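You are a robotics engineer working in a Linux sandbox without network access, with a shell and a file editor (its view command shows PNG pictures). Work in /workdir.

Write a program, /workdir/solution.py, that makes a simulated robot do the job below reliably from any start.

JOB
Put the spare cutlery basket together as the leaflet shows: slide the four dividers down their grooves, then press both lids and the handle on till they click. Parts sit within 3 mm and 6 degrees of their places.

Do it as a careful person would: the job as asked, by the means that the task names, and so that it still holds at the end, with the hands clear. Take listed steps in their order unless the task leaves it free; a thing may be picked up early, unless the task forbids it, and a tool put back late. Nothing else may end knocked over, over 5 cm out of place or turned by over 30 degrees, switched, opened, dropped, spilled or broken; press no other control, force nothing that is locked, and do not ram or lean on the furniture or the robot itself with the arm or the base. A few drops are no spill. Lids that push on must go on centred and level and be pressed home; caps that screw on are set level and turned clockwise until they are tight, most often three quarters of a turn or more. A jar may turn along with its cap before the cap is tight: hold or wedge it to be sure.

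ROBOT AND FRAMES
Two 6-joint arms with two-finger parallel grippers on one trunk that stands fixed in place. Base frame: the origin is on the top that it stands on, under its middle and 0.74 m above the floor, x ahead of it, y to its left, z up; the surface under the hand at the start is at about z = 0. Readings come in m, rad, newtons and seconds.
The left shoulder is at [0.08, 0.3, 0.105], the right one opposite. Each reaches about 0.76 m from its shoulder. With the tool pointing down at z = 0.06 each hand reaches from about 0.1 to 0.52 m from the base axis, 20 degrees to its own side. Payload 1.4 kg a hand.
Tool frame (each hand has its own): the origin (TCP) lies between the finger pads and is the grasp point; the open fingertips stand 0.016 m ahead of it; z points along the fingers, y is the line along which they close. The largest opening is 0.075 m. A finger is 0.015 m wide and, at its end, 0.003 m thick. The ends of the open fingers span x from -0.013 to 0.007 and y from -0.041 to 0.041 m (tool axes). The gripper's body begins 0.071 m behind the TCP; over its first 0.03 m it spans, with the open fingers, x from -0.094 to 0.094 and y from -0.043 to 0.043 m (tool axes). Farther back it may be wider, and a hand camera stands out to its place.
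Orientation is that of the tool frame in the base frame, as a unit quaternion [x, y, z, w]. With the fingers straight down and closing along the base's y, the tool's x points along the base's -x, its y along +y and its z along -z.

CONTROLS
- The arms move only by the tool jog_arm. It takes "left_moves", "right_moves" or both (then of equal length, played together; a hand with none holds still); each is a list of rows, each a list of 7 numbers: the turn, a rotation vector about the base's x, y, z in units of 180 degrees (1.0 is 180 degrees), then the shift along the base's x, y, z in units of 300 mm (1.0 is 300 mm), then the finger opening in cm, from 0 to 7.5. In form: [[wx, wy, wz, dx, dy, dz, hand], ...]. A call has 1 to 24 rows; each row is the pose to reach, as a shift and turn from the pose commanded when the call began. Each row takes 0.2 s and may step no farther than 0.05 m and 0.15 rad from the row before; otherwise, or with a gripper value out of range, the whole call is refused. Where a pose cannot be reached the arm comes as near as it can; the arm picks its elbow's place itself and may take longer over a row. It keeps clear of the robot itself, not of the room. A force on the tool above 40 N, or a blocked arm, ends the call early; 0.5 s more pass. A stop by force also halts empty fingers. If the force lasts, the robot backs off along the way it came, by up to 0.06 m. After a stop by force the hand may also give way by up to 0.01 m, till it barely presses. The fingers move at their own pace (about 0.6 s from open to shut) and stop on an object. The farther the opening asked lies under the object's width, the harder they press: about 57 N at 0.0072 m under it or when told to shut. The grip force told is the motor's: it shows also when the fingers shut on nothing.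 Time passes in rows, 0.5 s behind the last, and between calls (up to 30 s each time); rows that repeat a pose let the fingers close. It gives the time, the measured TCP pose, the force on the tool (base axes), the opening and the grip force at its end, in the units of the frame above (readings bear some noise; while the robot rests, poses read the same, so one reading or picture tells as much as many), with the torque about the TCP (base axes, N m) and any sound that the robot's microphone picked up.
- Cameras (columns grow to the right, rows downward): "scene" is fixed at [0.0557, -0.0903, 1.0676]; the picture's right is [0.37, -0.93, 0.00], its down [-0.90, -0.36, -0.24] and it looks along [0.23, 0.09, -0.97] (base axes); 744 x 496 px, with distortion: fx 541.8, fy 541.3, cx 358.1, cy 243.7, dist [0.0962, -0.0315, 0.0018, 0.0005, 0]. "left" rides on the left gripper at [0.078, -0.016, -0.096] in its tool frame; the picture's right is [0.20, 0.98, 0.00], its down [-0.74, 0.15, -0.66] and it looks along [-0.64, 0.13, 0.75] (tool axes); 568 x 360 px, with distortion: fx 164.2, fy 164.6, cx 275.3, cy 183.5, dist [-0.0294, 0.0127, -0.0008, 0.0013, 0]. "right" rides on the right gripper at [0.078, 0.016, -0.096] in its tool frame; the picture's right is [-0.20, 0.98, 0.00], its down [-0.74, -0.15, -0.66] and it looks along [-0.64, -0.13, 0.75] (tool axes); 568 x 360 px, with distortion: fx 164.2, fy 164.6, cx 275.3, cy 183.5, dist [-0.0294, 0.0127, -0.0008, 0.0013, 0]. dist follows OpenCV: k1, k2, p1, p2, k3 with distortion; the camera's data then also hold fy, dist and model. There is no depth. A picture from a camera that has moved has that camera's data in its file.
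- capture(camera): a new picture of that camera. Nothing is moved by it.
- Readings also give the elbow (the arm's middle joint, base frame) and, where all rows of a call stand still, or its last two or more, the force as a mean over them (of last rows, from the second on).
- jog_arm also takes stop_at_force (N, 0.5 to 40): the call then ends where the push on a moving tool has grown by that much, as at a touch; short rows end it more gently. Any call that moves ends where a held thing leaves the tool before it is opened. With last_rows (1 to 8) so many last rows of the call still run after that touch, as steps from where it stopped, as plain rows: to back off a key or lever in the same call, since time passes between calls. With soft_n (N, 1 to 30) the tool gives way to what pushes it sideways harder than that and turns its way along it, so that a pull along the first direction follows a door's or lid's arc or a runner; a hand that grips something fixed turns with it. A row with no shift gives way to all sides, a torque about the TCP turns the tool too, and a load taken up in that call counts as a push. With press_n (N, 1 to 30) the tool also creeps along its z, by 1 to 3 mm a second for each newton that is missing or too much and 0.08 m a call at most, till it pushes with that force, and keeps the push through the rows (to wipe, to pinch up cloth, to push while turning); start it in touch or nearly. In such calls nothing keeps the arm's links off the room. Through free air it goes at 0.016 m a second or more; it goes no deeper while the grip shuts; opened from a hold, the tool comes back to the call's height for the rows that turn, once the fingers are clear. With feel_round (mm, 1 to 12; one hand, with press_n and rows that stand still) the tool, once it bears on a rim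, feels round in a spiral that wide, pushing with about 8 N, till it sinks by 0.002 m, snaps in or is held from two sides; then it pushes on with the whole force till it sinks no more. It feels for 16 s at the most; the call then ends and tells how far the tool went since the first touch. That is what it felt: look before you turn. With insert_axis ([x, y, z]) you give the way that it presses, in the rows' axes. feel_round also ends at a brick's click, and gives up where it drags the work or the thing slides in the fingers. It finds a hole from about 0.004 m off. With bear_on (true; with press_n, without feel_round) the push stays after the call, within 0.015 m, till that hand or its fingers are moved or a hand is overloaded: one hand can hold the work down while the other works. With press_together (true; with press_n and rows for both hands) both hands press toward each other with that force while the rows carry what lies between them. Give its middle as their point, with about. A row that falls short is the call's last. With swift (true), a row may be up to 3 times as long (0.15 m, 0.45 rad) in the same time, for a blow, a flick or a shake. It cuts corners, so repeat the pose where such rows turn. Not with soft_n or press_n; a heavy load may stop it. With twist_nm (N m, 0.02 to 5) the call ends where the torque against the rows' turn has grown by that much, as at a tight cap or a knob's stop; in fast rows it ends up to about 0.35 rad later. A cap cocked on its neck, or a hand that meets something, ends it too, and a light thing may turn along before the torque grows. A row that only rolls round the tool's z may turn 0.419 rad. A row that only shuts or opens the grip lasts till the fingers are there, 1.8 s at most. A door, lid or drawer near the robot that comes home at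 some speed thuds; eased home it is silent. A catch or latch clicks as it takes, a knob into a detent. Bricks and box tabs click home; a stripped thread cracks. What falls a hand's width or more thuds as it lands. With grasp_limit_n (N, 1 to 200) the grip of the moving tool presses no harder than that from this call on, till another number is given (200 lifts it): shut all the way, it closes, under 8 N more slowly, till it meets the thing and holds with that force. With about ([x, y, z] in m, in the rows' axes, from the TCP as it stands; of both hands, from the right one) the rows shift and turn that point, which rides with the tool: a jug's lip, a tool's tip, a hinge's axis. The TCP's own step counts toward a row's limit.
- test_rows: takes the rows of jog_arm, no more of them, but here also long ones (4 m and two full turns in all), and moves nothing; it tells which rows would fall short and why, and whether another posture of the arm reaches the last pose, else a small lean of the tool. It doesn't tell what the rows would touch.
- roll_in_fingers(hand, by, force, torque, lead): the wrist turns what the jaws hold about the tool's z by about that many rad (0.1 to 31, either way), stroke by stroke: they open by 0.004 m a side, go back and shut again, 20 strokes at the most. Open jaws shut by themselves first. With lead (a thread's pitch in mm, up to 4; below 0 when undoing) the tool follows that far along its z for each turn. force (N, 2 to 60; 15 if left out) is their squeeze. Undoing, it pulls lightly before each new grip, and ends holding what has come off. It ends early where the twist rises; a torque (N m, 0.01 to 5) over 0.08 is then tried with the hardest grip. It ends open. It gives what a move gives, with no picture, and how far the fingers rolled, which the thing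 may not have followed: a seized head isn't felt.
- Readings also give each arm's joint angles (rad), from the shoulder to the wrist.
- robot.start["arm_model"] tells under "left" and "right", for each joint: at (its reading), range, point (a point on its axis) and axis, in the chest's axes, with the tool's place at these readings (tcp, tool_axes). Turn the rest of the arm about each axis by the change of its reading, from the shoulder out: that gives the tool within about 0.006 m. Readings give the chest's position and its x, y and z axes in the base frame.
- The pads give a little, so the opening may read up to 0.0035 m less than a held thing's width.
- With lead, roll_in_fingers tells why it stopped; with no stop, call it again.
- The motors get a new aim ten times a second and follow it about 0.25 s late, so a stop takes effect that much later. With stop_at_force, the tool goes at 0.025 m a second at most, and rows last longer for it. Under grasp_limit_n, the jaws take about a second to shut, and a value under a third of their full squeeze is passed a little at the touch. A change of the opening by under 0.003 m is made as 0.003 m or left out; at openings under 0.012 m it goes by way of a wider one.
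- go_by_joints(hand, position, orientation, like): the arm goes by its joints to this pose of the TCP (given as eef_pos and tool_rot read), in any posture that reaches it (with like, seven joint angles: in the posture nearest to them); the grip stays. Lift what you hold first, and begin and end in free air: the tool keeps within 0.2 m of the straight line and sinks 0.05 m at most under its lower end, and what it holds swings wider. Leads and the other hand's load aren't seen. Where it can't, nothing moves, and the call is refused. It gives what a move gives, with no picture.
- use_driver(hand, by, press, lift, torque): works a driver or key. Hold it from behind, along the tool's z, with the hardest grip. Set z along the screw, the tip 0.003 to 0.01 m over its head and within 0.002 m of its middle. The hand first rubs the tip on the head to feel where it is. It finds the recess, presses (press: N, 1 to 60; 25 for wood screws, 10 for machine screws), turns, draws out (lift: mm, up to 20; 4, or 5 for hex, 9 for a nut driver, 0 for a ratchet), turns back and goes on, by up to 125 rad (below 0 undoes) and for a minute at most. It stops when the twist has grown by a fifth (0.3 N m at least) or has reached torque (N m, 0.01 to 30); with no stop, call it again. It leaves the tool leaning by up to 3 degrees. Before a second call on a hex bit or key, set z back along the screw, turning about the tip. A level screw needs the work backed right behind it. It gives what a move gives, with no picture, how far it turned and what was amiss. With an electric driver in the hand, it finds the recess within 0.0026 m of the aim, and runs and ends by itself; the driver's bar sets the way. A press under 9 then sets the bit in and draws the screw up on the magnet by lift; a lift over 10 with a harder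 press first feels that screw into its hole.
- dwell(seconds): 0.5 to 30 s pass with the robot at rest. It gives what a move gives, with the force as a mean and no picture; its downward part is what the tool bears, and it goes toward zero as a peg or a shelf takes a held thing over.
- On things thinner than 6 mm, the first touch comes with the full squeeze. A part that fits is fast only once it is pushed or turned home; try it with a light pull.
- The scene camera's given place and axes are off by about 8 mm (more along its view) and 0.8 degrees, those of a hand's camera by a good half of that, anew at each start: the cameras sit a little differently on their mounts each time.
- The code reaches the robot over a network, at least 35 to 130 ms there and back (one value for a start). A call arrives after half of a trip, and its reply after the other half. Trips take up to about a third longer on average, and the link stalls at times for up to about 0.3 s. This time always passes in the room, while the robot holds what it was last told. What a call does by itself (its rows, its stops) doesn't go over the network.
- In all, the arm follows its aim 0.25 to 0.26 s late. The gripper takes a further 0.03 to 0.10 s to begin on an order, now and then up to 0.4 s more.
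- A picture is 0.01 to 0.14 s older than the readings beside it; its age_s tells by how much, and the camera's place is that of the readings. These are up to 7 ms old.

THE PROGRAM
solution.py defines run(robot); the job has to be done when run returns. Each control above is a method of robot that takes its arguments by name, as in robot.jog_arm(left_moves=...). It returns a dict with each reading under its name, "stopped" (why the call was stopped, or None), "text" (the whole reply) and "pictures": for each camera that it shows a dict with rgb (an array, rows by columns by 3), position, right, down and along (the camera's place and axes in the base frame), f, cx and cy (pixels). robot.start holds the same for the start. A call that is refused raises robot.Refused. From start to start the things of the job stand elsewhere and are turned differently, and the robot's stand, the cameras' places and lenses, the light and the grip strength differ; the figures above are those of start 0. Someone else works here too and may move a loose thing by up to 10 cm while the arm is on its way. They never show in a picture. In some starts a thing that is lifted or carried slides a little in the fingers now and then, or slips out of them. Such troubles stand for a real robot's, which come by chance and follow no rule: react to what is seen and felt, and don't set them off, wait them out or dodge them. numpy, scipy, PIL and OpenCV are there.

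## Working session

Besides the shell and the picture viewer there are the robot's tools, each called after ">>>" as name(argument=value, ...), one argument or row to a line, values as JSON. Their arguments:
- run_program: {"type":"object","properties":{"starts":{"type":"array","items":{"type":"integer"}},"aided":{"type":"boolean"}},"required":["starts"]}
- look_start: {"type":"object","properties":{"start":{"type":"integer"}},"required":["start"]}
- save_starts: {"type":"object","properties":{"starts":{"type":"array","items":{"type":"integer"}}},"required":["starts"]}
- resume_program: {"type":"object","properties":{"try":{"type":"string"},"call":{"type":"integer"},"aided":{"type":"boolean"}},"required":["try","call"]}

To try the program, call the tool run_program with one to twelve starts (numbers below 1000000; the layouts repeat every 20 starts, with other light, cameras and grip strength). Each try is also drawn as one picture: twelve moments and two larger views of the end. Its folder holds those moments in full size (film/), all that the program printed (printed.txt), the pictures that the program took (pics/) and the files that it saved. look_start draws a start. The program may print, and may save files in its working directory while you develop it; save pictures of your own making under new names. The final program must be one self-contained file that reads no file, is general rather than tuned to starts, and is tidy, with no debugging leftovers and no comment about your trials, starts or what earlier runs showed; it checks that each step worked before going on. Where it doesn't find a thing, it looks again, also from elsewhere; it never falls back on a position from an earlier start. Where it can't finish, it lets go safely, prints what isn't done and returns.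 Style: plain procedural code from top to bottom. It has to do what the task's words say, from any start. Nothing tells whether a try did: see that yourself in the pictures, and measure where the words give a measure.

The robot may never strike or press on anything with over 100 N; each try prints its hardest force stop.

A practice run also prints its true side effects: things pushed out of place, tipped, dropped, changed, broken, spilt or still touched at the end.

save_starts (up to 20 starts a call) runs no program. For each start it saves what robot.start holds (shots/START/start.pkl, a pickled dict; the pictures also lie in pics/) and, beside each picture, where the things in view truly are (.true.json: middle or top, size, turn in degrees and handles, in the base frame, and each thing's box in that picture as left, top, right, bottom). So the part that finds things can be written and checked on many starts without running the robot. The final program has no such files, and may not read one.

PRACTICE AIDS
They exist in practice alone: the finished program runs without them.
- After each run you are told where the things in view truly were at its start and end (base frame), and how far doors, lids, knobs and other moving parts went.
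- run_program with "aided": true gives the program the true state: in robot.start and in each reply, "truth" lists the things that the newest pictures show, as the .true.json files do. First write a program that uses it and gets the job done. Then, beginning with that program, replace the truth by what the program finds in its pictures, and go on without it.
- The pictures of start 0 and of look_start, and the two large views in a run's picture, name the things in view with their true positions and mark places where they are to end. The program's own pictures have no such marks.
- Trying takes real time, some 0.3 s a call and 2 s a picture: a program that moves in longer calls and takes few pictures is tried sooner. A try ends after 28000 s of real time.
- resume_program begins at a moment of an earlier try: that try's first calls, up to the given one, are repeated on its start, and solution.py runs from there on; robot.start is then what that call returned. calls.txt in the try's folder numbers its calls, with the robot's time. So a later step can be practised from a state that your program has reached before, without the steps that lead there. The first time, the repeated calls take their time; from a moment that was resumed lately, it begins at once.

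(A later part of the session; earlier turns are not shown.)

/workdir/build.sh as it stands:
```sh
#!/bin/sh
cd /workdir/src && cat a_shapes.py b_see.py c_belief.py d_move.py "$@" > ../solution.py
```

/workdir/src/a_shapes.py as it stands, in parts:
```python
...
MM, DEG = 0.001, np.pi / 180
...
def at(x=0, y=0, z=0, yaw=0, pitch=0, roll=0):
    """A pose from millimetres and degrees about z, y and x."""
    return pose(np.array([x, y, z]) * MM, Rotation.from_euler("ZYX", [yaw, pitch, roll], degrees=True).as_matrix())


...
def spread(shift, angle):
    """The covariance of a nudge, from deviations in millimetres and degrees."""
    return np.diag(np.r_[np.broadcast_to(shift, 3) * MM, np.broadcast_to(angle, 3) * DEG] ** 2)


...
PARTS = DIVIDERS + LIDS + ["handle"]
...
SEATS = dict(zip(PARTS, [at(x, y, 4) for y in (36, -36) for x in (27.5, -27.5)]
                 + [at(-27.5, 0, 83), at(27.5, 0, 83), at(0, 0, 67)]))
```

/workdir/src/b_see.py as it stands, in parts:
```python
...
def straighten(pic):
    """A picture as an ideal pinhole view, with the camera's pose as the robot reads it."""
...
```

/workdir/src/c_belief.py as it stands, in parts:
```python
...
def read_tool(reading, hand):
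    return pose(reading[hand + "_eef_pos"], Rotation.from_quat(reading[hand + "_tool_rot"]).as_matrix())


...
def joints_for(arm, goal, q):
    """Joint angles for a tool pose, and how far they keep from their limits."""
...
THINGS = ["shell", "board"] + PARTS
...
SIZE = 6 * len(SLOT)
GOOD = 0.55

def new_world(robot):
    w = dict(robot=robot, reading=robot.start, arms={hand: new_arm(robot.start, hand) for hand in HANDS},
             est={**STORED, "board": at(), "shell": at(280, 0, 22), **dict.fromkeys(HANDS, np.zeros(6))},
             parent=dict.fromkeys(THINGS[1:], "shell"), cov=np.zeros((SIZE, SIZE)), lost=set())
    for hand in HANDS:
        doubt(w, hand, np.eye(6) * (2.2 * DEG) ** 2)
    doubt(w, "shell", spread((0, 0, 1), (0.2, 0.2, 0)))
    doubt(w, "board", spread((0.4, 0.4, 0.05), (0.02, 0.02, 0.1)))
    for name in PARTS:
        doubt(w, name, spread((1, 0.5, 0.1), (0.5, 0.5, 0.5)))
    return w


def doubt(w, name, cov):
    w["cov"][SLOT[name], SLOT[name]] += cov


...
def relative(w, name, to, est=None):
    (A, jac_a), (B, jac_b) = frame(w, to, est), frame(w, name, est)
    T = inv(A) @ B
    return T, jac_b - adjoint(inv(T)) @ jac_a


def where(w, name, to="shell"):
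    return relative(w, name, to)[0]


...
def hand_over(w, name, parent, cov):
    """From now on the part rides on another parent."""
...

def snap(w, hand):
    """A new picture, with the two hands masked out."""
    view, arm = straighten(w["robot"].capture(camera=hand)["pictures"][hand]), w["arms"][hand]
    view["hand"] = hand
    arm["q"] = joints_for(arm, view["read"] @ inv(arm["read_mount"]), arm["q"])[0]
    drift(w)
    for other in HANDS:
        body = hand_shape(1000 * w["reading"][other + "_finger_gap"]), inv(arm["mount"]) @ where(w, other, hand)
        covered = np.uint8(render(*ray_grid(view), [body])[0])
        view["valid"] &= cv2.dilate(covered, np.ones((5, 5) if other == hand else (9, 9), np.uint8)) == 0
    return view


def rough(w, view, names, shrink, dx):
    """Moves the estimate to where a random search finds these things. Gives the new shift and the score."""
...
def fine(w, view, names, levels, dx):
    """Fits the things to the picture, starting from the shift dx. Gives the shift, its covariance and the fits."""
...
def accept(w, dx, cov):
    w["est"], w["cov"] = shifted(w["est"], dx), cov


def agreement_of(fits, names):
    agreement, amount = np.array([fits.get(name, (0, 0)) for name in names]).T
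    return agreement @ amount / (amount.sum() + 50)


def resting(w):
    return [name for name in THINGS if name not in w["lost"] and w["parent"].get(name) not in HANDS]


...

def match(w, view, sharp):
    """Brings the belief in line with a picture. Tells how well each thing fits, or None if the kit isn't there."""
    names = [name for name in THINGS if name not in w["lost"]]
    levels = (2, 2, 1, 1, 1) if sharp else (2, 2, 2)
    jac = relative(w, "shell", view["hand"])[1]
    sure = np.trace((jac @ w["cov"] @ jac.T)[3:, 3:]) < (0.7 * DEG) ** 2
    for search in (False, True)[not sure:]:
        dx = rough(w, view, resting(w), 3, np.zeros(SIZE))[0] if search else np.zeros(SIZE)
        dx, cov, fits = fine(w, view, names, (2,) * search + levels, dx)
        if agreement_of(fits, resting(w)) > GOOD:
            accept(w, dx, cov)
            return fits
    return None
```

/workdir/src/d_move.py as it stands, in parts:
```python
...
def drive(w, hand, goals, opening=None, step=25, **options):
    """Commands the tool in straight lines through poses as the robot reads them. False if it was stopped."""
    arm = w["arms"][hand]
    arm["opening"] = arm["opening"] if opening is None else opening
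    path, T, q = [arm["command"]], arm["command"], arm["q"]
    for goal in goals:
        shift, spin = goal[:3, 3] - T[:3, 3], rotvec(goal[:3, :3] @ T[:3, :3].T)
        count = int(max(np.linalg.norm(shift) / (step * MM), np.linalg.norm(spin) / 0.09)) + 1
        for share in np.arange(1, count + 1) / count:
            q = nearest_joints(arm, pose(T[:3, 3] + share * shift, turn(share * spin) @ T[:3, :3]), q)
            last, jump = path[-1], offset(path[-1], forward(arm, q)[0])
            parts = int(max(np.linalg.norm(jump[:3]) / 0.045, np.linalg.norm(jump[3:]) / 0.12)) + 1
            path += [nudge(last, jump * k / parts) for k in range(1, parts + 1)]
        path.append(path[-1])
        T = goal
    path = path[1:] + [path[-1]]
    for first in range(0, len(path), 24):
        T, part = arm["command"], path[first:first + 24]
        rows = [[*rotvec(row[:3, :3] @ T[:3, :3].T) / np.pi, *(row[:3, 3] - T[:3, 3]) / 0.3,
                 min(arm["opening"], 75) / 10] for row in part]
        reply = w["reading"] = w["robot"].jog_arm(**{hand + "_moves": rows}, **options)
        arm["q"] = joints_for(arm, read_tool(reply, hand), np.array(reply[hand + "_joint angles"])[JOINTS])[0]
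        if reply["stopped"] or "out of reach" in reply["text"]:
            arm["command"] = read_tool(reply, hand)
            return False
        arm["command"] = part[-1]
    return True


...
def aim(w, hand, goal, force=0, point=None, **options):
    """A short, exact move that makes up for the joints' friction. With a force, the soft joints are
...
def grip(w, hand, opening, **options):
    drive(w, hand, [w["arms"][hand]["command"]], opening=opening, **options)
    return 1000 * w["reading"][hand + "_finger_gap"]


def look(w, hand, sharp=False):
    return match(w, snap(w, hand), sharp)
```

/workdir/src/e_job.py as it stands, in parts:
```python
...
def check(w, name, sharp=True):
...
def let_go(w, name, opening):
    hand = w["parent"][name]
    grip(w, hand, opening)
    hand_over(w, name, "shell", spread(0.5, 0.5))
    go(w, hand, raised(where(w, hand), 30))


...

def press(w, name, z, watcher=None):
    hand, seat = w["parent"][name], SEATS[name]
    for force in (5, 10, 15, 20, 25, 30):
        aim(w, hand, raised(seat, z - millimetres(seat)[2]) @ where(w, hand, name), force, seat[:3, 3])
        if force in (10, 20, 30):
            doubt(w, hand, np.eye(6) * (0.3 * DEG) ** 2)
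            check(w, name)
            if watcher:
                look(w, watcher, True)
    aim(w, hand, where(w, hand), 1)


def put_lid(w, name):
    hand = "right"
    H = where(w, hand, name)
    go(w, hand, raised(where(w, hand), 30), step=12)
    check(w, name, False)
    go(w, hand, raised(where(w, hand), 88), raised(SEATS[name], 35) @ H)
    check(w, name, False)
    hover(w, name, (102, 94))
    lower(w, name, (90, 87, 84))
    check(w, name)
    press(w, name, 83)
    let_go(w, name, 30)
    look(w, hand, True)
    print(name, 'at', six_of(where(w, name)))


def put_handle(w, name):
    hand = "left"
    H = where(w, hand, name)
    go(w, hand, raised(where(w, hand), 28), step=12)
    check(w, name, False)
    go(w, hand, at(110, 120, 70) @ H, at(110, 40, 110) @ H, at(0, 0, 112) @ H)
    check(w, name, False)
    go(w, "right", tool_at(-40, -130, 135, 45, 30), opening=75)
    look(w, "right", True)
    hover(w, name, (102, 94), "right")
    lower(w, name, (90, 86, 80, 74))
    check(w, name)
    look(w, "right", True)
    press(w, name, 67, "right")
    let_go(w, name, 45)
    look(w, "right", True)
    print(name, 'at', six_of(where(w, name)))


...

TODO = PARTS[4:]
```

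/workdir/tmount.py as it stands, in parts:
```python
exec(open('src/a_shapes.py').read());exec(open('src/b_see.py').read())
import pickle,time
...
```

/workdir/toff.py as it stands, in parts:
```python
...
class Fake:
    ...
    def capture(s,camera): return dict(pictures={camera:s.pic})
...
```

>>> run_program(
  starts=[4],
  aided=true,
)

```text
start 4: the program ran to its end; ended at 253 s after 133 calls; force stops 2, the hardest at 40 N; side effects: cb handle is still touched; picture: runs/009_start4/film.png
truly, at the start (base frame, m): basket divider middle [0.293, 0.185, 0.061], turned -90.0 degrees; basket divider middle [0.293, 0.24, 0.061], turned -90.0 degrees; basket divider middle [0.293, 0.295, 0.061], turned -90.0 degrees; basket divider middle [0.293, 0.35, 0.061], turned -90.0 degrees; grid lid middle [0.278, -0.295, 0.035], turned -90.0 degrees; grid lid middle [0.368, -0.295, 0.035], turned -90.0 degrees; bow handle middle [0.388, 0.225, 0.073], turned -90.0 degrees; basket kit board middle [0.313, -0.015, 0.022], turned -90.0 degrees; basket shell middle [0.243, -0.015, 0.067], turned -90.0 degrees; basket leaflet middle [0.595, -0.005, 0.133], turned -90.0 degrees
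truly, at the end (base frame, m): basket divider middle [0.293, 0.185, 0.061], turned -90.0 degrees; basket divider middle [0.293, 0.24, 0.061], turned -90.0 degrees; basket divider middle [0.293, 0.295, 0.061], turned -90.0 degrees; basket divider middle [0.293, 0.35, 0.061], turned -90.0 degrees; grid lid middle [0.215, -0.015, 0.118], turned -90.0 degrees; grid lid middle [0.27, -0.015, 0.118], turned -90.0 degrees; bow handle middle [0.25, -0.019, 0.163], turned -92.0 degrees; basket shell middle [0.243, -0.015, 0.067], turned -90.0 degrees; basket kit board middle [0.313, -0.015, 0.022], turned -90.0 degrees; basket leaflet middle [0.595, -0.005, 0.133], turned -90.0 degrees
.2 1.8 20.9] gap 17.8 
  l #119 t225 h[1.1 -5.6 85.7 -2.8 -1.6 -0.3] F [-2.1 2.2 22.9] gap 17.8 
  look 51 l j [-3.2 0.7 -2.3] s:44 b:55 l1:65 l2:50 h:90 h[2.1 -9.4 90.2 -3.3 -2.3 -1.2] true[-0.1 16.5 2.9] yaw 0 tilt 2
  look 52 r j [0.0 0.1 -0.0] s:72 b:70 d1:23 l1:73 l2:15 h:40 h[2.1 -9.4 90.2 -3.3 -2.3 -1.2] true[0.9 16.5 2.9] yaw 0 tilt 2
  l #122 t231 h[2.1 -7.1 88.4 -3.2 -1.9 -0.9] F [-2.7 1.6 28.1] gap 17.8 
  l #123 t232 h[1.2 -6.8 87.6 -3.1 -1.8 -1.1] F [-2.4 2.9 34.5] gap 17.8 
  look 53 l j [0.0 0.0 0.0] None h[0.6 -7.4 87.8 -3.0 -1.8 -1.1] true[2.0 14.7 5.3] yaw 0 tilt 2
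SLIPPED? handle
(np.float64(0.8057171055701615), np.int64(1235)) [ 6.6  6.  -8.3  5.5 -1.6  2.3]
  look 54 r j [0.0 0.1 -0.0] s:62 b:71 d1:32 l1:70 l2:13 h:27 h[8.7 -3.1 80.0 1.8 -3.5 1.2] true[-4.6 14.8 13.1] yaw 0 tilt 2
  l #126 t240 h[16.6 -26.2 95.3 -5.9 -3.8 0.6] F [-1.2 2.2 0.8] gap 17.8 stops so far: 1, the hardest at 40 N stopped in row 5 (left hand): the force on the tool passed its limit at 40 N (the readings are from after the stop); the commanded pose is now the measured one STOP stopped in row 5 (left hand): the force on the tool passed its limit at 40 N (the readings are from after the stop); the commanded pose is now the measured one
  l #127 t243 h[16.1 -32.6 92.9 -5.9 -3.8 -0.6] F [-0.3 0.2 3.1] gap 17.8 stops so far: 2, the hardest at 40 N stopped in row 15 (left hand): the force on the tool passed its limit at 40 N (the readings are from after the stop); the commanded pose is now the measured one STOP stopped in row 15 (left hand): the force on the tool passed its limit at 40 N (the readings are from after the stop); the commanded pose is now the measured one
  look 55 l j [5.2 -2.1 2.9] s:36 b:68 l1:75 l2:50 h:60 h[13.2 -27.2 87.6 -3.9 -4.7 -1.3] true[-4.1 19.7 5.7] yaw -2 tilt 2
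SLIPPED? handle
(np.float64(0.771759403643207), np.int64(1397)) [-0.8  8.9  1.8  4.8  1.1  1.1]
  look 56 r j [0.0 0.1 -0.0] s:72 b:72 d1:38 l1:75 l2:16 h:19 h[12.5 -18.0 88.6 1.0 -3.6 0.0] true[-4.3 14.9 4.5] yaw -2 tilt 2
  l #130 t250 h[13.2 -16.9 84.9 1.5 -3.4 -0.0] F [-1.4 1.5 5.6] gap 17.8 stops so far: 2, the hardest at 40 N 
  l #131 t252 h[1.8 4.9 57.1 7.0 -0.4 -0.1] F [-0.7 1.4 -0.3] gap 44.8 stops so far: 2, the hardest at 40 N 
  l #132 t253 [-3.8 23.3 178.9] F [-1.4 1.4 -1.2] gap 44.8 stops so far: 2, the hardest at 40 N 
  look 57 r j [0.0 0.1 0.0] s:74 b:72 d1:38 l1:75 l2:17 h:25
handle at [ 1.9  4.9 57.1  7.  -0.4 -0.1]
real time 294.6443991661072 cpu 120.070842165
```

```bash
cd /workdir; head -n 140 runs/009*/printed.txt | cut -c1-170 | grep -v "^  r #[0-9]* t[0-9]* \["
```

```text
  l #1 t5 [20.0 201.6 208.0] F [-1.3 1.4 -1.6] gap 75.1 
kit True [254.3 -19.4  22.    0.   -0.    2.7]
  look 1 r j [-7.7 -13.7 2.7] s:77 b:79 d4:81 l1:55 l2:81 h:93
  l #5 t33 [18.9 200.4 189.8] F [0.9 -0.5 1.1] gap 75.1 
lid 1 lean (16, np.float64(0.34968760293863155))
  look 2 r j [0.0 -4.2 -0.9] s:83 b:84 l1:73 l2:77
  look 3 r j [0.0 -0.3 0.6] s:78 b:80 l1:77 l2:79
  look 4 r j [-0.1 0.2 -0.2] s:80 b:69 l1:85 l2:88
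  look 5 r j [0.3 -0.1 -0.2] s:79 b:73 l1:88 l2:87 l1[34.0 -280.2 0.6 0.2 0.4 0.1] true[-0.1 0.2 -0.6] yaw 0 tilt 0
  r #15 t50 l1[34.1 -280.8 28.2 0.2 0.6 0.1] F [0.3 0.1 -1.5] gap 4.9 
  look 6 r j [-0.2 -0.8 0.1] s:72 b:86 l1:89 l2:81 l1[34.4 -280.3 28.0 0.5 1.1 0.2] true[-0.6 -0.6 -1.0] yaw 0 tilt 0
  r #17 t55 l1[-28.7 -1.7 117.1 -0.1 0.5 0.6] F [-0.6 -1.7 -2.0] gap 4.9 
  look 7 r j [5.7 5.9 0.5] s:71 b:56 l1:81 h:97 l1[-34.9 -7.2 115.0 -0.4 -0.5 0.4] true[0.0 1.1 -1.0] yaw 0 tilt 1
  r #19 t57 l1[-28.4 0.1 103.3 -0.1 -0.1 0.2] F [-0.5 -0.6 -0.1] gap 4.9 
  look 8 r j [-0.3 1.2 0.2] s:78 b:56 l1:83 h:93 l1[-29.9 0.6 103.0 -0.4 0.5 0.3] true[-0.2 1.3 -1.0] yaw 0 tilt 1
  r #21 t60 l1[-27.9 2.1 92.3 -0.0 0.2 0.0] F [1.0 1.1 1.4] gap 4.9 
  look 9 r j [-0.3 0.3 0.1] s:79 b:64 l1:85 h:93 l1[-28.4 2.7 92.1 -0.0 -0.0 -0.0] true[0.5 1.3 -1.1] yaw 0 tilt 0
  r #23 t62 l1[-27.5 0.6 92.9 0.1 -0.0 -0.2] F [0.0 1.7 -0.1] gap 4.9 
  look 10 r j [-0.2 0.2 -0.0] s:78 b:64 l1:85 h:94 l1[-28.3 1.1 92.8 0.0 0.1 -0.2] true[0.3 0.9 -0.8] yaw 0 tilt 0
  r #25 t65 l1[-26.3 -0.2 93.1 -0.1 0.1 -0.2] F [-0.5 1.5 -0.5] gap 4.9 
  look 11 r j [0.2 0.0 0.1] s:77 b:64 l1:85 h:94 l1[-27.0 0.1 93.0 -0.1 0.2 -0.2] true[0.9 0.9 -1.0] yaw 0 tilt 0
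  r #27 t68 l1[-27.8 -0.8 91.0 -0.3 0.2 0.2] F [1.1 2.2 0.6] gap 4.9 
  r #28 t69 l1[-28.3 -0.7 87.9 -0.1 0.1 0.2] F [0.8 1.9 0.7] gap 4.9 
  r #29 t70 l1[-27.9 -0.6 85.9 0.3 -0.2 0.1] F [0.8 1.6 2.8] gap 4.9 
  look 12 r j [0.6 -0.8 -0.3] s:80 b:66 l1:85 h:93 l1[-27.6 -1.0 86.1 0.2 -0.2 -0.1] true[0.7 1.1 -1.1] yaw 0 tilt 0
  r #31 t73 l1[-27.6 -1.5 85.4 0.0 -0.0 -0.0] F [1.3 -0.5 7.5] gap 4.9 
  r #32 t74 l1[-27.8 -1.7 84.9 0.0 -0.0 -0.0] F [1.2 -0.2 11.1] gap 4.9 
  look 13 r j [-0.5 -0.5 -0.9] s:80 b:67 l1:85 h:93 l1[-27.8 -1.3 85.7 0.2 -0.1 -0.1] true[0.9 1.3 -1.7] yaw 0 tilt 0
  r #34 t78 l1[-27.9 -1.8 84.3 0.1 0.0 -0.1] F [-0.1 -0.2 16.5] gap 4.9 heard: snap 
  r #35 t80 l1[-27.6 -2.4 83.8 0.1 0.1 -0.2] F [0.6 0.5 21.4] gap 4.9 
  look 14 r j [-1.0 -0.2 -0.5] s:80 b:67 l1:85 h:90 l1[-28.0 -1.4 84.7 0.1 -0.0 -0.1] true[1.0 1.4 -1.7] yaw 0 tilt 0
  r #37 t84 l1[-28.4 -3.3 80.3 -0.6 0.4 -0.1] F [1.5 0.8 23.8] gap 4.9 
  r #38 t85 l1[-28.5 -4.1 79.3 -0.9 0.6 -0.2] F [-1.1 -1.2 25.6] gap 4.9 
  look 15 r j [-3.4 -0.7 -4.6] s:80 b:67 l1:85 h:93 l1[-27.9 -1.4 84.7 0.1 -0.0 -0.1] true[0.9 1.4 -1.7] yaw 0 tilt 0
  r #40 t90 l1[-26.2 1.9 91.7 1.6 -0.7 -0.1] F [0.5 0.4 5.1] gap 4.9 
  r #41 t92 l1[-23.8 2.5 91.8 1.7 -1.2 -0.2] F [0.2 1.0 5.3] gap 30.0 
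  look 16 r j [4.9 1.0 6.2] s:69 b:66 l1:40 h:95
lid 1 at [-24.    2.   90.9   1.6  -1.1  -0.2]
lid 2 lean (16, np.float64(0.2884393046436584))
  look 17 r j [-2.3 -2.8 -1.1] s:79 b:83 l1:43 l2:70
  look 18 r j [-0.1 -0.1 -0.2] s:77 b:85 l2:72
  look 19 r j [1.7 0.2 -1.1] s:72 b:82 l2:85
  look 20 r j [0.6 -0.1 -0.2] s:70 b:85 l2:87 l2[123.9 -280.7 0.4 0.3 0.5 0.4] true[0.0 0.8 -0.4] yaw 0 tilt 0
  r #53 t112 l2[124.0 -280.9 26.6 0.2 1.1 0.4] F [0.5 -0.2 -2.1] gap 4.9 
  look 21 r j [0.1 -0.3 0.9] s:78 b:85 l2:89 l2[123.7 -280.3 25.6 0.5 1.3 0.4] true[0.0 0.5 0.4] yaw 0 tilt 1
  r #55 t117 l2[27.3 -1.4 119.3 0.3 0.2 0.3] F [-0.7 -1.8 -2.2] gap 4.9 
  look 22 r j [-1.8 0.5 0.8] s:49 b:59 l1:76 l2:82 h:95 l2[26.3 0.3 119.5 -0.6 0.4 0.1] true[-0.4 -1.5 -2.5] yaw 0 tilt 1
  r #57 t120 l2[27.5 0.1 101.0 -0.4 0.3 0.0] F [1.7 2.2 1.9] gap 4.9 
  look 23 r j [0.0 0.0 0.0] None l2[27.1 0.4 100.6 -0.4 0.2 -0.0] true[-1.2 -1.5 -2.6] yaw 0 tilt 1
SLIPPED? lid 2
(np.float64(0.7943071014615609), np.int64(6361)) [-0.1  0.2 -0.3  0.2  0.5  0.2]
  r #59 t129 l2[28.1 0.1 93.9 0.1 0.1 0.1] F [1.0 1.2 1.0] gap 4.9 
  look 24 r j [0.8 0.4 -0.2] s:37 b:65 l1:77 l2:80 h:95 l2[27.4 -0.5 93.8 -0.2 -0.1 -0.1] true[-0.4 -0.5 -2.8] yaw 0 tilt 1
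  r #61 t132 l2[28.3 -0.3 91.8 -0.0 -0.2 -0.0] F [0.9 1.0 0.6] gap 4.9 
  r #62 t133 l2[27.7 0.9 88.2 0.1 -0.1 -0.2] F [1.4 1.4 2.1] gap 4.9 
  r #63 t134 l2[28.0 0.7 88.1 0.5 -0.5 -0.1] F [1.5 1.8 3.2] gap 4.9 
  look 25 r j [0.5 0.2 0.5] s:44 b:64 l1:82 l2:83 h:96 l2[27.6 1.1 87.4 0.7 -0.4 -0.3] true[-0.6 -0.9 -1.4] yaw 0 tilt 1
  r #65 t137 l2[27.4 0.8 85.7 0.5 0.0 -0.0] F [-0.9 -0.8 6.5] gap 4.9 
  r #66 t139 l2[27.3 0.4 83.9 0.3 0.2 -0.0] F [0.0 -0.8 11.4] gap 5.1 heard: snap 
  look 26 r j [0.7 -0.4 -1.0] s:72 b:69 l1:74 l2:86 h:96 l2[27.5 -0.1 84.5 0.3 0.5 -0.0] true[-0.6 0.2 -1.5] yaw 0 tilt 0
  r #68 t143 l2[26.7 -0.2 84.3 0.3 0.6 0.1] F [1.8 0.8 18.6] gap 5.1 
  r #69 t144 l2[25.9 -1.4 82.6 0.2 0.6 0.1] F [1.5 -0.2 21.8] gap 5.1 
  look 27 r j [-1.3 -2.0 -1.6] s:77 b:68 l1:78 l2:87 h:96 l2[27.4 -0.2 84.2 0.3 0.5 -0.0] true[-0.5 0.3 -1.2] yaw 0 tilt 0
  r #71 t148 l2[27.3 -1.1 80.9 -0.0 0.7 0.0] F [1.5 2.6 26.1] gap 5.1 
  r #72 t150 l2[26.8 -1.7 79.8 0.1 0.6 0.0] F [2.5 2.0 31.2] gap 5.1 
  look 28 r j [-2.2 -1.1 -3.9] s:79 b:67 l1:82 l2:87 h:95 l2[27.4 -0.2 84.0 0.2 0.5 -0.0] true[-0.5 0.3 -1.0] yaw 0 tilt 0
  r #74 t155 l2[30.6 2.6 91.7 1.7 -0.5 -0.1] F [-0.2 -1.5 5.3] gap 5.1 
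  r #75 t156 l2[38.9 3.3 92.5 1.5 -2.5 -0.4] F [1.1 -1.1 4.5] gap 30.0 
  look 29 r j [3.3 4.1 7.6] s:52 b:80 l1:86 l2:30 h:94
lid 2 at [38.3  2.9 91.3  1.3 -2.4 -0.4]
handle lean (25, np.float64(0.15066136173056854))
  l #79 t167 [146.0 259.9 149.5] F [-2.8 0.3 -2.8] gap 45.1 
  look 30 l j [-2.6 2.5 2.4] s:69 b:80 d2:98 d3:89 d4:89 l1:68 l2:64 h:85
  l #81 t170 [145.2 259.8 121.9] F [3.2 -0.6 1.7] gap 45.1 
  look 31 l j [0.1 0.2 0.1] s:74 b:82 d2:91 d3:89 d4:89 l1:65 l2:75 h:86
  l #83 t173 [146.3 261.9 100.9] F [2.5 -0.2 0.8] gap 45.1 
  look 32 l j [0.3 0.8 -0.4] s:65 b:81 d2:72 d3:85 d4:90 l1:79 l2:54 h:94
  l #85 t176 [145.4 261.8 101.0] F [2.3 -0.2 0.9] gap 45.1 
  l #86 t177 [145.3 261.9 101.0] F [2.6 1.1 0.4] gap 18.1 
  look 33 l j [1.1 0.3 -0.4] s:68 b:83 d2:74 d3:87 d4:90 l1:73 l2:51 h:96 h[141.7 241.1 -0.4 -0.3 1.8 -0.5] true[1.8 -1.3 0.4] yaw 0 tilt 1
  l #88 t180 h[141.1 241.5 26.9 -0.3 1.9 -0.4] F [-1.7 1.3 -1.9] gap 18.1 
  look 34 l j [0.3 -0.3 -0.2] s:73 b:84 d2:90 d3:87 d4:86 l1:72 l2:66 h:97 h[140.3 241.6 27.8 -0.2 1.6 -0.3] true[2.3 -1.7 0.3] yaw 0 tilt 1
  l #90 t185 h[-1.7 6.2 109.8 0.7 0.1 -0.3] F [1.1 -1.4 1.3] gap 18.1 
  look 35 l j [-13.6 -5.2 7.9] s:47 b:56 l1:77 l2:59 h:85 h[-6.8 -9.4 108.4 1.1 -0.3 0.0] true[2.0 15.3 -0.4] yaw 0 tilt 3
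  look 36 r j [0.8 -0.3 -1.2] s:71 b:65 d1:25 l1:70 l2:24 h:50 h[-7.5 -6.9 106.7 2.1 -0.9 0.3] true[2.3 13.7 1.3] yaw 0 tilt 3
  l #94 t192 h[-1.7 2.8 98.7 0.6 0.2 0.4] F [0.9 -2.7 1.5] gap 18.1 
  look 37 l j [-0.7 -0.2 -0.5] s:61 b:70 l1:78 l2:36 h:87 h[-2.9 1.8 100.3 0.5 0.6 0.3] true[1.3 12.6 -0.3] yaw 0 tilt 1
  look 38 r j [-0.0 0.1 0.1] s:74 b:68 d1:36 l1:75 l2:20 h:53 h[-3.2 2.1 100.0 0.7 0.7 0.5] true[1.6 12.5 0.0] yaw 0 tilt 1
  l #97 t196 h[-0.8 0.3 93.5 0.1 0.3 0.1] F [1.4 -2.1 1.9] gap 18.1 
  look 39 l j [-0.5 0.0 1.5] s:58 b:68 l1:82 l2:41 h:89 h[-0.8 -1.6 93.2 -0.2 -0.1 -0.1] true[0.9 13.5 0.8] yaw -1 tilt 2
  look 40 r j [-0.0 0.0 0.1] s:75 b:68 d1:44 l1:74 l2:21 h:56 h[-2.0 -0.9 93.0 0.1 0.4 -0.1] true[1.7 13.0 1.0] yaw -1 tilt 2
  l #100 t200 h[-0.6 -0.4 93.8 -0.1 0.1 -0.4] F [0.6 -2.1 1.0] gap 17.8 
  look 41 l j [0.1 0.1 0.7] s:59 b:70 l1:85 l2:47 h:88 h[-0.3 -1.4 94.1 -0.2 -0.6 -0.6] true[1.8 14.2 0.9] yaw -1 tilt 2
  look 42 r j [0.0 0.0 0.0] s:74 b:69 d1:40 l1:74 l2:20 h:56 h[-1.0 -0.9 93.9 0.1 -0.2 -0.6] true[2.2 14.0 1.1] yaw -1 tilt 2
  l #103 t204 h[-0.0 0.2 93.4 0.0 -0.2 -0.2] F [0.2 0.0 -0.8] gap 17.8 
  look 43 l j [-0.1 -0.0 0.0] s:60 b:69 l1:84 l2:47 h:89 h[-0.2 -1.0 94.3 -0.3 -0.6 -0.3] true[1.7 13.7 0.7] yaw -1 tilt 2
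  look 44 r j [0.0 0.0 0.0] s:74 b:69 d1:36 l1:75 l2:21 h:55 h[-0.8 -0.5 93.9 0.0 -0.3 -0.2] true[2.1 13.5 1.1] yaw -1 tilt 2
  l #106 t208 h[-0.8 -0.2 94.6 -0.2 -0.1 -0.2] F [-0.9 0.6 -0.4] gap 17.8 
  look 45 l j [-0.0 -0.2 -0.1] s:58 b:69 l1:85 l2:48 h:89 h[-1.0 -1.0 95.3 -0.4 -0.4 -0.3] true[1.3 13.7 0.7] yaw -1 tilt 2
  look 46 r j [0.0 0.0 0.0] s:75 b:70 d1:18 l1:76 l2:21 h:55 h[-1.4 -0.3 94.8 0.1 -0.2 -0.2] true[1.6 13.4 1.2] yaw -1 tilt 2
  l #109 t212 h[0.7 -0.2 95.7 0.1 -0.2 0.1] F [-0.9 -0.1 -2.2] gap 17.8 
  look 47 l j [-0.3 -0.1 -0.3] s:68 b:68 l1:83 l2:46 h:91 h[0.6 -1.1 96.5 -0.1 -0.6 -0.0] true[1.9 13.0 0.5] yaw 0 tilt 2
  look 48 r j [0.0 0.0 0.0] s:75 b:70 d1:25 l1:76 l2:21 h:53 h[0.2 -0.3 96.0 0.4 -0.4 0.1] true[2.1 12.7 1.0] yaw 0 tilt 2
  l #112 t216 h[1.3 -2.0 92.0 -0.2 -0.3 0.2] F [-1.0 -0.5 -1.2] gap 17.8 
  l #113 t217 h[1.1 -2.1 92.8 -0.9 -0.7 0.2] F [0.4 -1.3 5.0] gap 17.8 
  l #114 t218 h[1.9 -5.1 91.6 -1.7 -0.7 0.1] F [0.0 -2.4 11.1] gap 17.8 
  l #115 t220 h[1.5 -7.5 91.8 -3.1 -1.2 -0.2] F [-0.6 0.0 13.9] gap 17.8 
  look 49 l j [0.6 1.0 0.1] s:61 b:63 l1:81 l2:44 h:85 h[2.6 -6.3 93.1 -2.5 -1.8 -0.4] true[1.0 15.1 -0.1] yaw -1 tilt 2
  look 50 r j [0.1 0.0 -0.0] s:75 b:70 d1:19 l1:75 l2:21 h:44 h[1.5 -5.0 92.5 -1.9 -1.3 -0.5] true[1.7 13.3 0.5] yaw -1 tilt 2
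  l #118 t224 h[3.0 -7.2 90.0 -3.5 -1.9 -0.4] F [-0.2 1.8 20.9] gap 17.8 
  l #119 t225 h[1.1 -5.6 85.7 -2.8 -1.6 -0.3] F [-2.1 2.2 22.9] gap 17.8 
  look 51 l j [-3.2 0.7 -2.3] s:44 b:55 l1:65 l2:50 h:90 h[2.1 -9.4 90.2 -3.3 -2.3 -1.2] true[-0.1 16.5 2.9] yaw 0 tilt 2
  look 52 r j [0.0 0.1 -0.0] s:72 b:70 d1:23 l1:73 l2:15 h:40 h[2.1 -9.4 90.2 -3.3 -2.3 -1.2] true[0.9 16.5 2.9] yaw 0 tilt 2
  l #122 t231 h[2.1 -7.1 88.4 -3.2 -1.9 -0.9] F [-2.7 1.6 28.1] gap 17.8 
  l #123 t232 h[1.2 -6.8 87.6 -3.1 -1.8 -1.1] F [-2.4 2.9 34.5] gap 17.8 
  look 53 l j [0.0 0.0 0.0] None h[0.6 -7.4 87.8 -3.0 -1.8 -1.1] true[2.0 14.7 5.3] yaw 0 tilt 2
SLIPPED? handle
(np.float64(0.8057171055701615), np.int64(1235)) [ 6.6  6.  -8.3  5.5 -1.6  2.3]
  look 54 r j [0.0 0.1 -0.0] s:62 b:71 d1:32 l1:70 l2:13 h:27 h[8.7 -3.1 80.0 1.8 -3.5 1.2] true[-4.6 14.8 13.1] yaw 0 tilt 2
  l #126 t240 h[16.6 -26.2 95.3 -5.9 -3.8 0.6] F [-1.2 2.2 0.8] gap 17.8 stops so far: 1, the hardest at 40 N stopped in row 5 (left hand): the force on the tool passed i
  l #127 t243 h[16.1 -32.6 92.9 -5.9 -3.8 -0.6] F [-0.3 0.2 3.1] gap 17.8 stops so far: 2, the hardest at 40 N stopped in row 15 (left hand): the force on the tool passed
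  look 55 l j [5.2 -2.1 2.9] s:36 b:68 l1:75 l2:50 h:60 h[13.2 -27.2 87.6 -3.9 -4.7 -1.3] true[-4.1 19.7 5.7] yaw -2 tilt 2
SLIPPED? handle
(np.float64(0.771759403643207), np.int64(1397)) [-0.8  8.9  1.8  4.8  1.1  1.1]
  look 56 r j [0.0 0.1 -0.0] s:72 b:72 d1:38 l1:75 l2:16 h:19 h[12.5 -18.0 88.6 1.0 -3.6 0.0] true[-4.3 14.9 4.5] yaw -2 tilt 2
```

```bash
cd /workdir; python - <<'EOF'
s=open('src/c_belief.py').read()
a=s.index('def match(')
s=s[:a]+'''def match(w, view, sharp):
    """Brings the belief in line with a picture. Tells how well each thing fits, or None if the kit isn't there."""
    names = [name for name in THINGS if name not in w["lost"]]
    jac = relative(w, "shell", view["hand"])[1]
    cov = jac @ w["cov"] @ jac.T + spread(0.2, 0.1)
    sure, tried = np.trace(cov[3:, 3:]) < (0.7 * DEG) ** 2, []
    # The lattices look alike a bar further on, so a poor fit is weighed against other beginnings.
    for start in ["as is"] * sure + ["search", "as is", "search", 14, -14]:
        if start == "search":
            dx = rough(w, view, resting(w), 3, np.zeros(SIZE))[0]
        elif start == "as is":
            dx = np.zeros(SIZE)
        else:
            dx = max(tried, key=lambda t: t[0])[1]
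            dx = dx + w["cov"] @ jac.T @ np.linalg.solve(cov, [0, start * MM, 0, 0, 0, 0])
        dx, _, fits = fine(w, view, names, (2, 2) if sure and not tried else (2, 2, 2), dx)
        surprise = jac @ dx @ np.linalg.solve(cov, jac @ dx)
        tried.append((agreement_of(fits, resting(w)) - 0.002 * surprise, dx))
        if tried[-1][0] > CLEAR:
            break
    dx, cov, fits = fine(w, view, names, (1, 1, 1) if sharp else (2,), max(tried, key=lambda t: t[0])[1])
    print('   tried', ' '.join('%.2f' % t[0] for t in tried), '-> %.2f' % agreement_of(fits, resting(w)), end='')
    if agreement_of(fits, resting(w)) < GOOD:
        return None
    accept(w, dx, cov)
    return fits
'''
s=s.replace('GOOD = 0.55','GOOD, CLEAR = 0.55, 0.7')
s=s.replace('lost=set())','lost=set(), snaps=0)')
s=s.replace('''    view, arm = straighten(w["robot"].capture(camera=hand)["pictures"][hand]), w["arms"][hand]
''','''    reply, arm = w["robot"].capture(camera=hand), w["arms"][hand]
    view = straighten(reply["pictures"][hand])
    listen(w, reply)
''')
s=s.replace('''def snap(w, hand):''','''def listen(w, reply):
    w["snaps"] += sum(line.count("snap") + line.count("click") for line in reply["text"].split("\\n") if "heard" in line)


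def snap(w, hand):''')
open('src/c_belief.py','w').write(s)
s=open('src/d_move.py').read()
s=s.replace('''        arm["q"] = joints_for(arm, read_tool(reply''','''        listen(w, reply)
        arm["q"] = joints_for(arm, read_tool(reply''')
open('src/d_move.py','w').write(s)
s=open('src/a_shapes.py').read()
s=s.replace('at(-27.5, 0, 83), at(27.5, 0, 83)','at(-27.5, 0, 84), at(27.5, 0, 84)')
open('src/a_shapes.py','w').write(s)
s=open('src/e_job.py').read()
a=s.index('def press('); b=s.index('def put_lid')
s=s[:a]+'''def press(w, name):
    hand, seat = w["parent"][name], SEATS[name]
    goal, before = seat @ where(w, hand, name), w["snaps"]
    for force in (6, 11, 16, 21, 26, 30):
        aim(w, hand, goal, force, seat[:3, 3])
        if w["snaps"] > before + (name == "handle"):
            break
    aim(w, hand, goal, 2)
    doubt(w, hand, np.eye(6) * (0.4 * DEG) ** 2)
    check(w, name)


'''+s[b:]
s=s.replace('press(w, name, 83)','press(w, name)').replace('press(w, name, 67, "right")','press(w, name)\n    look(w, "right", True)')
s=s.replace('''    grip(w, hand, opening)
    hand_over(w, name, "shell", spread(0.5, 0.5))
''','''    hand_over(w, name, "shell", spread(0.5, 0.5))
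    grip(w, hand, opening)
''')
s=s.replace('TODO = PARTS[4:]','TODO = PARTS')
open('src/e_job.py','w').write(s)
EOF
./build.sh e_job.py z_dev.py; python -c "import solution"
```

```text
(no output)
```

>>> run_program(
  starts=[4,3,5,8],
  aided=true,
)

```text
start 4: the program ran to its end; ended at 29 s after 4 calls; force stops 0; side effects: none; picture: runs/010_start4/film.png
truly, at the start (base frame, m): basket divider middle [0.293, 0.185, 0.061], turned -90.0 degrees; basket divider middle [0.293, 0.24, 0.061], turned -90.0 degrees; basket divider middle [0.293, 0.295, 0.061], turned -90.0 degrees; basket divider middle [0.293, 0.35, 0.061], turned -90.0 degrees; grid lid middle [0.278, -0.295, 0.035], turned -90.0 degrees; grid lid middle [0.368, -0.295, 0.035], turned -90.0 degrees; bow handle middle [0.388, 0.225, 0.073], turned -90.0 degrees; basket kit board middle [0.313, -0.015, 0.022], turned -90.0 degrees; basket shell middle [0.243, -0.015, 0.067], turned -90.0 degrees; basket leaflet middle [0.595, -0.005, 0.133], turned -90.0 degrees
truly, at the end (base frame, m): basket divider middle [0.293, 0.185, 0.061], turned -90.0 degrees; basket divider middle [0.293, 0.24, 0.061], turned -90.0 degrees; basket divider middle [0.293, 0.295, 0.061], turned -90.0 degrees; basket divider middle [0.293, 0.35, 0.061], turned -90.0 degrees; grid lid middle [0.278, -0.295, 0.035], turned -90.0 degrees; grid lid middle [0.368, -0.295, 0.035], turned -90.0 degrees; bow handle middle [0.388, 0.225, 0.073], turned -90.0 degrees; basket shell middle [0.243, -0.015, 0.067], turned -90.0 degrees; basket kit board middle [0.313, -0.015, 0.022], turned -90.0 degrees; basket leaflet middle [0.595, -0.005, 0.133], turned -90.0 degrees
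  l #1 t5 [19.6 201.7 207.8] F [-1.4 1.3 -1.7] gap 75.1 
  r #2 t10 [21.5 -200.9 208.5] F [1.6 -0.1 0.6] gap 75.1 
kit True [243.1 -21.4  22.    0.    0.    1. ]
Traceback (most recent call last):
  File "solution.py", line 1005, in run
    try: _run(Spy(robot))
         ~~~~^^^^^^^^^^^^
  File "solution.py", line 949, in run
    w = begin(robot)
  File "solution.py", line 796, in begin
    look(w, "right", True)
    ~~~~^^^^^^^^^^^^^^^^^^
  File "solution.py", line 780, in look
    return match(w, snap(w, hand), sharp)
  File "solution.py", line 994, in match
    T0=where(w,view['hand']); t=time.time(); f=_match(w,view,*a,**k); LOG[-1]['after']=bare(w); LOG[-1]['fits']=f
                                               ~~~~~~^^^^^^^^^^^^^^^
  File "solution.py", line 670, in match
    for start in ["as is"] * sure + ["search", "as is", "search", 14, -14]:
                 ~~~~~~~~~~^~~~~~
TypeError: can't multiply sequence by non-int of type 'numpy.bool'
Traceback (most recent call last):
  File "solution.py", line 1005, in run
    try: _run(Spy(robot))
         ~~~~^^^^^^^^^^^^
  File "solution.py", line 949, in run
    w = begin(robot)
  File "solution.py", line 796, in begin
    look(w, "right", True)
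    ~~~~^^^^^^^^^^^^^^^^^^
  File "solution.py", line 780, in look
    return match(w, snap(w, hand), sharp)
  File "solution.py", line 994, in match
    T0=where(w,view['hand']); t=time.time(); f=_match(w,view,*a,**k); LOG[-1]['after']=bare(w); LOG[-1]['fits']=f
                                               ~~~~~~^^^^^^^^^^^^^^^
  File "solution.py", line 670, in match
    for start in ["as is"] * sure + ["search", "as is", "search", 14, -14]:
                 ~~~~~~~~~~^~~~~~
TypeError: can't multiply sequence by non-int of type 'numpy.bool'

real time 42.994081258773804 cpu 19.733069383

start 3: the program ran to its end; ended at 28 s after 4 calls; force stops 0; side effects: none; picture: runs/010_start3/film.png
truly, at the start (base frame, m): basket divider middle [0.293, 0.235, 0.061], turned -90.0 degrees; basket divider middle [0.293, 0.29, 0.061], turned -90.0 degrees; basket divider middle [0.293, 0.345, 0.061], turned -90.0 degrees; basket divider middle [0.293, 0.4, 0.061], turned -90.0 degrees; grid lid middle [0.278, -0.245, 0.035], turned -90.0 degrees; grid lid middle [0.368, -0.245, 0.035], turned -90.0 degrees; bow handle middle [0.388, 0.275, 0.073], turned -90.0 degrees; basket shell middle [0.243, 0.035, 0.067], turned -90.0 degrees; basket kit board middle [0.313, 0.035, 0.022], turned -90.0 degrees; basket leaflet middle [0.6, 0.038, 0.133], turned -90.0 degrees
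truly, at the end (base frame, m): basket divider middle [0.293, 0.235, 0.061], turned -90.0 degrees; basket divider middle [0.293, 0.29, 0.061], turned -90.0 degrees; basket divider middle [0.293, 0.345, 0.061], turned -90.0 degrees; basket divider middle [0.293, 0.4, 0.061], turned -90.0 degrees; grid lid middle [0.278, -0.245, 0.035], turned -90.0 degrees; grid lid middle [0.368, -0.245, 0.035], turned -90.0 degrees; bow handle middle [0.388, 0.275, 0.073], turned -90.0 degrees; basket shell middle [0.243, 0.035, 0.067], turned -90.0 degrees; basket kit board middle [0.313, 0.035, 0.022], turned -90.0 degrees; basket leaflet middle [0.6, 0.038, 0.133], turned -90.0 degrees
  l #1 t5 [18.2 200.4 207.4] F [-1.8 0.9 -2.0] gap 75.0 
  r #2 t10 [20.6 -201.0 208.0] F [-0.7 -0.7 -1.5] gap 75.0 
kit True [241.8  40.5  22.   -0.    0.   -0. ]
Traceback (most recent call last):
  File "solution.py", line 1005, in run
    try: _run(Spy(robot))
         ~~~~^^^^^^^^^^^^
  File "solution.py", line 949, in run
    w = begin(robot)
  File "solution.py", line 796, in begin
    look(w, "right", True)
    ~~~~^^^^^^^^^^^^^^^^^^
  File "solution.py", line 780, in look
    return match(w, snap(w, hand), sharp)
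  File "solution.py", line 994, in match
    T0=where(w,view['hand']); t=time.time(); f=_match(w,view,*a,**k); LOG[-1]['after']=bare(w); LOG[-1]['fits']=f
                                               ~~~~~~^^^^^^^^^^^^^^^
  File "solution.py", line 670, in match
    for start in ["as is"] * sure + ["search", "as is", "search", 14, -14]:
                 ~~~~~~~~~~^~~~~~
TypeError: can't multiply sequence by non-int of type 'numpy.bool'
Traceback (most recent call last):
  File "solution.py", line 1005, in run
    try: _run(Spy(robot))
         ~~~~^^^^^^^^^^^^
  File "solution.py", line 949, in run
    w = begin(robot)
  File "solution.py", line 796, in begin
    look(w, "right", True)
    ~~~~^^^^^^^^^^^^^^^^^^
  File "solution.py", line 780, in look
    return match(w, snap(w, hand), sharp)
  File "solution.py", line 994, in match
    T0=where(w,view['hand']); t=time.time(); f=_match(w,view,*a,**k); LOG[-1]['after']=bare(w); LOG[-1]['fits']=f
                                               ~~~~~~^^^^^^^^^^^^^^^
  File "solution.py", line 670, in match
    for start in ["as is"] * sure + ["search", "as is", "search", 14, -14]:
                 ~~~~~~~~~~^~~~~~
TypeError: can't multiply sequence by non-int of type 'numpy.bool'

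real time 46.76759219169617 cpu 19.283159469

start 5: the program ran to its end; ended at 29 s after 4 calls; force stops 0; side effects: none; picture: runs/010_start5/film.png
truly, at the start (base frame, m): basket divider middle [0.343, 0.235, 0.061], turned -90.0 degrees; basket divider middle [0.343, 0.29, 0.061], turned -90.0 degrees; basket divider middle [0.343, 0.345, 0.061], turned -90.0 degrees; basket divider middle [0.343, 0.4, 0.061], turned -90.0 degrees; grid lid middle [0.328, -0.245, 0.035], turned -90.0 degrees; grid lid middle [0.418, -0.245, 0.035], turned -90.0 degrees; bow handle middle [0.445, 0.275, 0.073], turned -90.0 degrees; basket shell middle [0.293, 0.035, 0.067], turned -90.0 degrees; basket kit board middle [0.363, 0.035, 0.022], turned -90.0 degrees; basket leaflet middle [0.641, 0.019, 0.133], turned -90.0 degrees
truly, at the end (base frame, m): basket divider middle [0.343, 0.235, 0.061], turned -90.0 degrees; basket divider middle [0.343, 0.29, 0.061], turned -90.0 degrees; basket divider middle [0.343, 0.345, 0.061], turned -90.0 degrees; basket divider middle [0.343, 0.4, 0.061], turned -90.0 degrees; grid lid middle [0.328, -0.245, 0.035], turned -90.0 degrees; grid lid middle [0.418, -0.245, 0.035], turned -90.0 degrees; bow handle middle [0.445, 0.275, 0.073], turned -90.0 degrees; basket shell middle [0.293, 0.035, 0.067], turned -90.0 degrees; basket kit board middle [0.363, 0.035, 0.022], turned -90.0 degrees; basket leaflet middle [0.641, 0.019, 0.133], turned -90.0 degrees
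  l #1 t6 [17.8 201.2 206.9] F [-3.1 1.3 -5.1] gap 75.1 
  r #2 t11 [21.2 -201.3 208.1] F [-0.9 -1.1 -0.8] gap 75.1 
kit True [289.9  34.8  22.    0.   -0.   -1.5]
Traceback (most recent call last):
  File "solution.py", line 1005, in run
    try: _run(Spy(robot))
         ~~~~^^^^^^^^^^^^
  File "solution.py", line 949, in run
    w = begin(robot)
  File "solution.py", line 796, in begin
    look(w, "right", True)
    ~~~~^^^^^^^^^^^^^^^^^^
  File "solution.py", line 780, in look
    return match(w, snap(w, hand), sharp)
  File "solution.py", line 994, in match
    T0=where(w,view['hand']); t=time.time(); f=_match(w,view,*a,**k); LOG[-1]['after']=bare(w); LOG[-1]['fits']=f
                                               ~~~~~~^^^^^^^^^^^^^^^
  File "solution.py", line 670, in match
    for start in ["as is"] * sure + ["search", "as is", "search", 14, -14]:
                 ~~~~~~~~~~^~~~~~
TypeError: can't multiply sequence by non-int of type 'numpy.bool'
Traceback (most recent call last):
  File "solution.py", line 1005, in run
    try: _run(Spy(robot))
         ~~~~^^^^^^^^^^^^
  File "solution.py", line 949, in run
    w = begin(robot)
  File "solution.py", line 796, in begin
    look(w, "right", True)
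    ~~~~^^^^^^^^^^^^^^^^^^
  File "solution.py", line 780, in look
    return match(w, snap(w, hand), sharp)
  File "solution.py", line 994, in match
    T0=where(w,view['hand']); t=time.time(); f=_match(w,view,*a,**k); LOG[-1]['after']=bare(w); LOG[-1]['fits']=f
                                               ~~~~~~^^^^^^^^^^^^^^^
  File "solution.py", line 670, in match
    for start in ["as is"] * sure + ["search", "as is", "search", 14, -14]:
                 ~~~~~~~~~~^~~~~~
TypeError: can't multiply sequence by non-int of type 'numpy.bool'

real time 44.45102643966675 cpu 19.262479349

start 8: the program ran to its end; ended at 28 s after 4 calls; force stops 0; side effects: none; picture: runs/010_start8/film.png
truly, at the start (base frame, m): basket divider middle [0.343, 0.085, 0.061], turned -90.0 degrees; basket divider middle [0.343, 0.14, 0.061], turned -90.0 degrees; basket divider middle [0.343, 0.195, 0.061], turned -90.0 degrees; basket divider middle [0.343, 0.25, 0.061], turned -90.0 degrees; grid lid middle [0.328, -0.395, 0.035], turned -90.0 degrees; grid lid middle [0.418, -0.395, 0.035], turned -90.0 degrees; bow handle middle [0.438, 0.125, 0.073], turned -90.0 degrees; basket kit board middle [0.363, -0.115, 0.022], turned -90.0 degrees; basket shell middle [0.293, -0.115, 0.067], turned -90.0 degrees; basket leaflet middle [0.638, -0.115, 0.133], turned -90.0 degrees
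truly, at the end (base frame, m): basket divider middle [0.343, 0.085, 0.061], turned -90.0 degrees; basket divider middle [0.343, 0.14, 0.061], turned -90.0 degrees; basket divider middle [0.343, 0.195, 0.061], turned -90.0 degrees; basket divider middle [0.343, 0.25, 0.061], turned -90.0 degrees; grid lid middle [0.328, -0.395, 0.035], turned -90.0 degrees; grid lid middle [0.418, -0.395, 0.035], turned -90.0 degrees; bow handle middle [0.438, 0.125, 0.073], turned -90.0 degrees; basket shell middle [0.293, -0.115, 0.067], turned -90.0 degrees; basket kit board middle [0.363, -0.115, 0.022], turned -90.0 degrees; basket leaflet middle [0.638, -0.115, 0.133], turned -90.0 degrees
  l #1 t5 [20.4 199.8 206.8] F [1.1 -0.5 0.0] gap 75.0 head pan, tilt: [-0.36, 0.799] 
  r #2 t10 [19.9 -200.8 207.2] F [1.2 0.6 0.8] gap 75.0 head pan, tilt: [-0.36, 0.799] 
kit True [ 262.9 -121.9   22.     0.    -0.    -4.5]
Traceback (most recent call last):
  File "solution.py", line 1005, in run
    try: _run(Spy(robot))
         ~~~~^^^^^^^^^^^^
  File "solution.py", line 949, in run
    w = begin(robot)
  File "solution.py", line 796, in begin
    look(w, "right", True)
    ~~~~^^^^^^^^^^^^^^^^^^
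  File "solution.py", line 780, in look
    return match(w, snap(w, hand), sharp)
  File "solution.py", line 994, in match
    T0=where(w,view['hand']); t=time.time(); f=_match(w,view,*a,**k); LOG[-1]['after']=bare(w); LOG[-1]['fits']=f
                                               ~~~~~~^^^^^^^^^^^^^^^
  File "solution.py", line 670, in match
    for start in ["as is"] * sure + ["search", "as is", "search", 14, -14]:
                 ~~~~~~~~~~^~~~~~
TypeError: can't multiply sequence by non-int of type 'numpy.bool'
Traceback (most recent call last):
  File "solution.py", line 1005, in run
    try: _run(Spy(robot))
         ~~~~^^^^^^^^^^^^
  File "solution.py", line 949, in run
    w = begin(robot)
  File "solution.py", line 796, in begin
    look(w, "right", True)
    ~~~~^^^^^^^^^^^^^^^^^^
  File "solution.py", line 780, in look
    return match(w, snap(w, hand), sharp)
  File "solution.py", line 994, in match
    T0=where(w,view['hand']); t=time.time(); f=_match(w,view,*a,**k); LOG[-1]['after']=bare(w); LOG[-1]['fits']=f
                                               ~~~~~~^^^^^^^^^^^^^^^
  File "solution.py", line 670, in match
    for start in ["as is"] * sure + ["search", "as is", "search", 14, -14]:
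                 ~~~~~~~~~~^~~~~~
TypeError: can't multiply sequence by non-int of type 'numpy.bool'

real time 45.91148281097412 cpu 18.823652862
```

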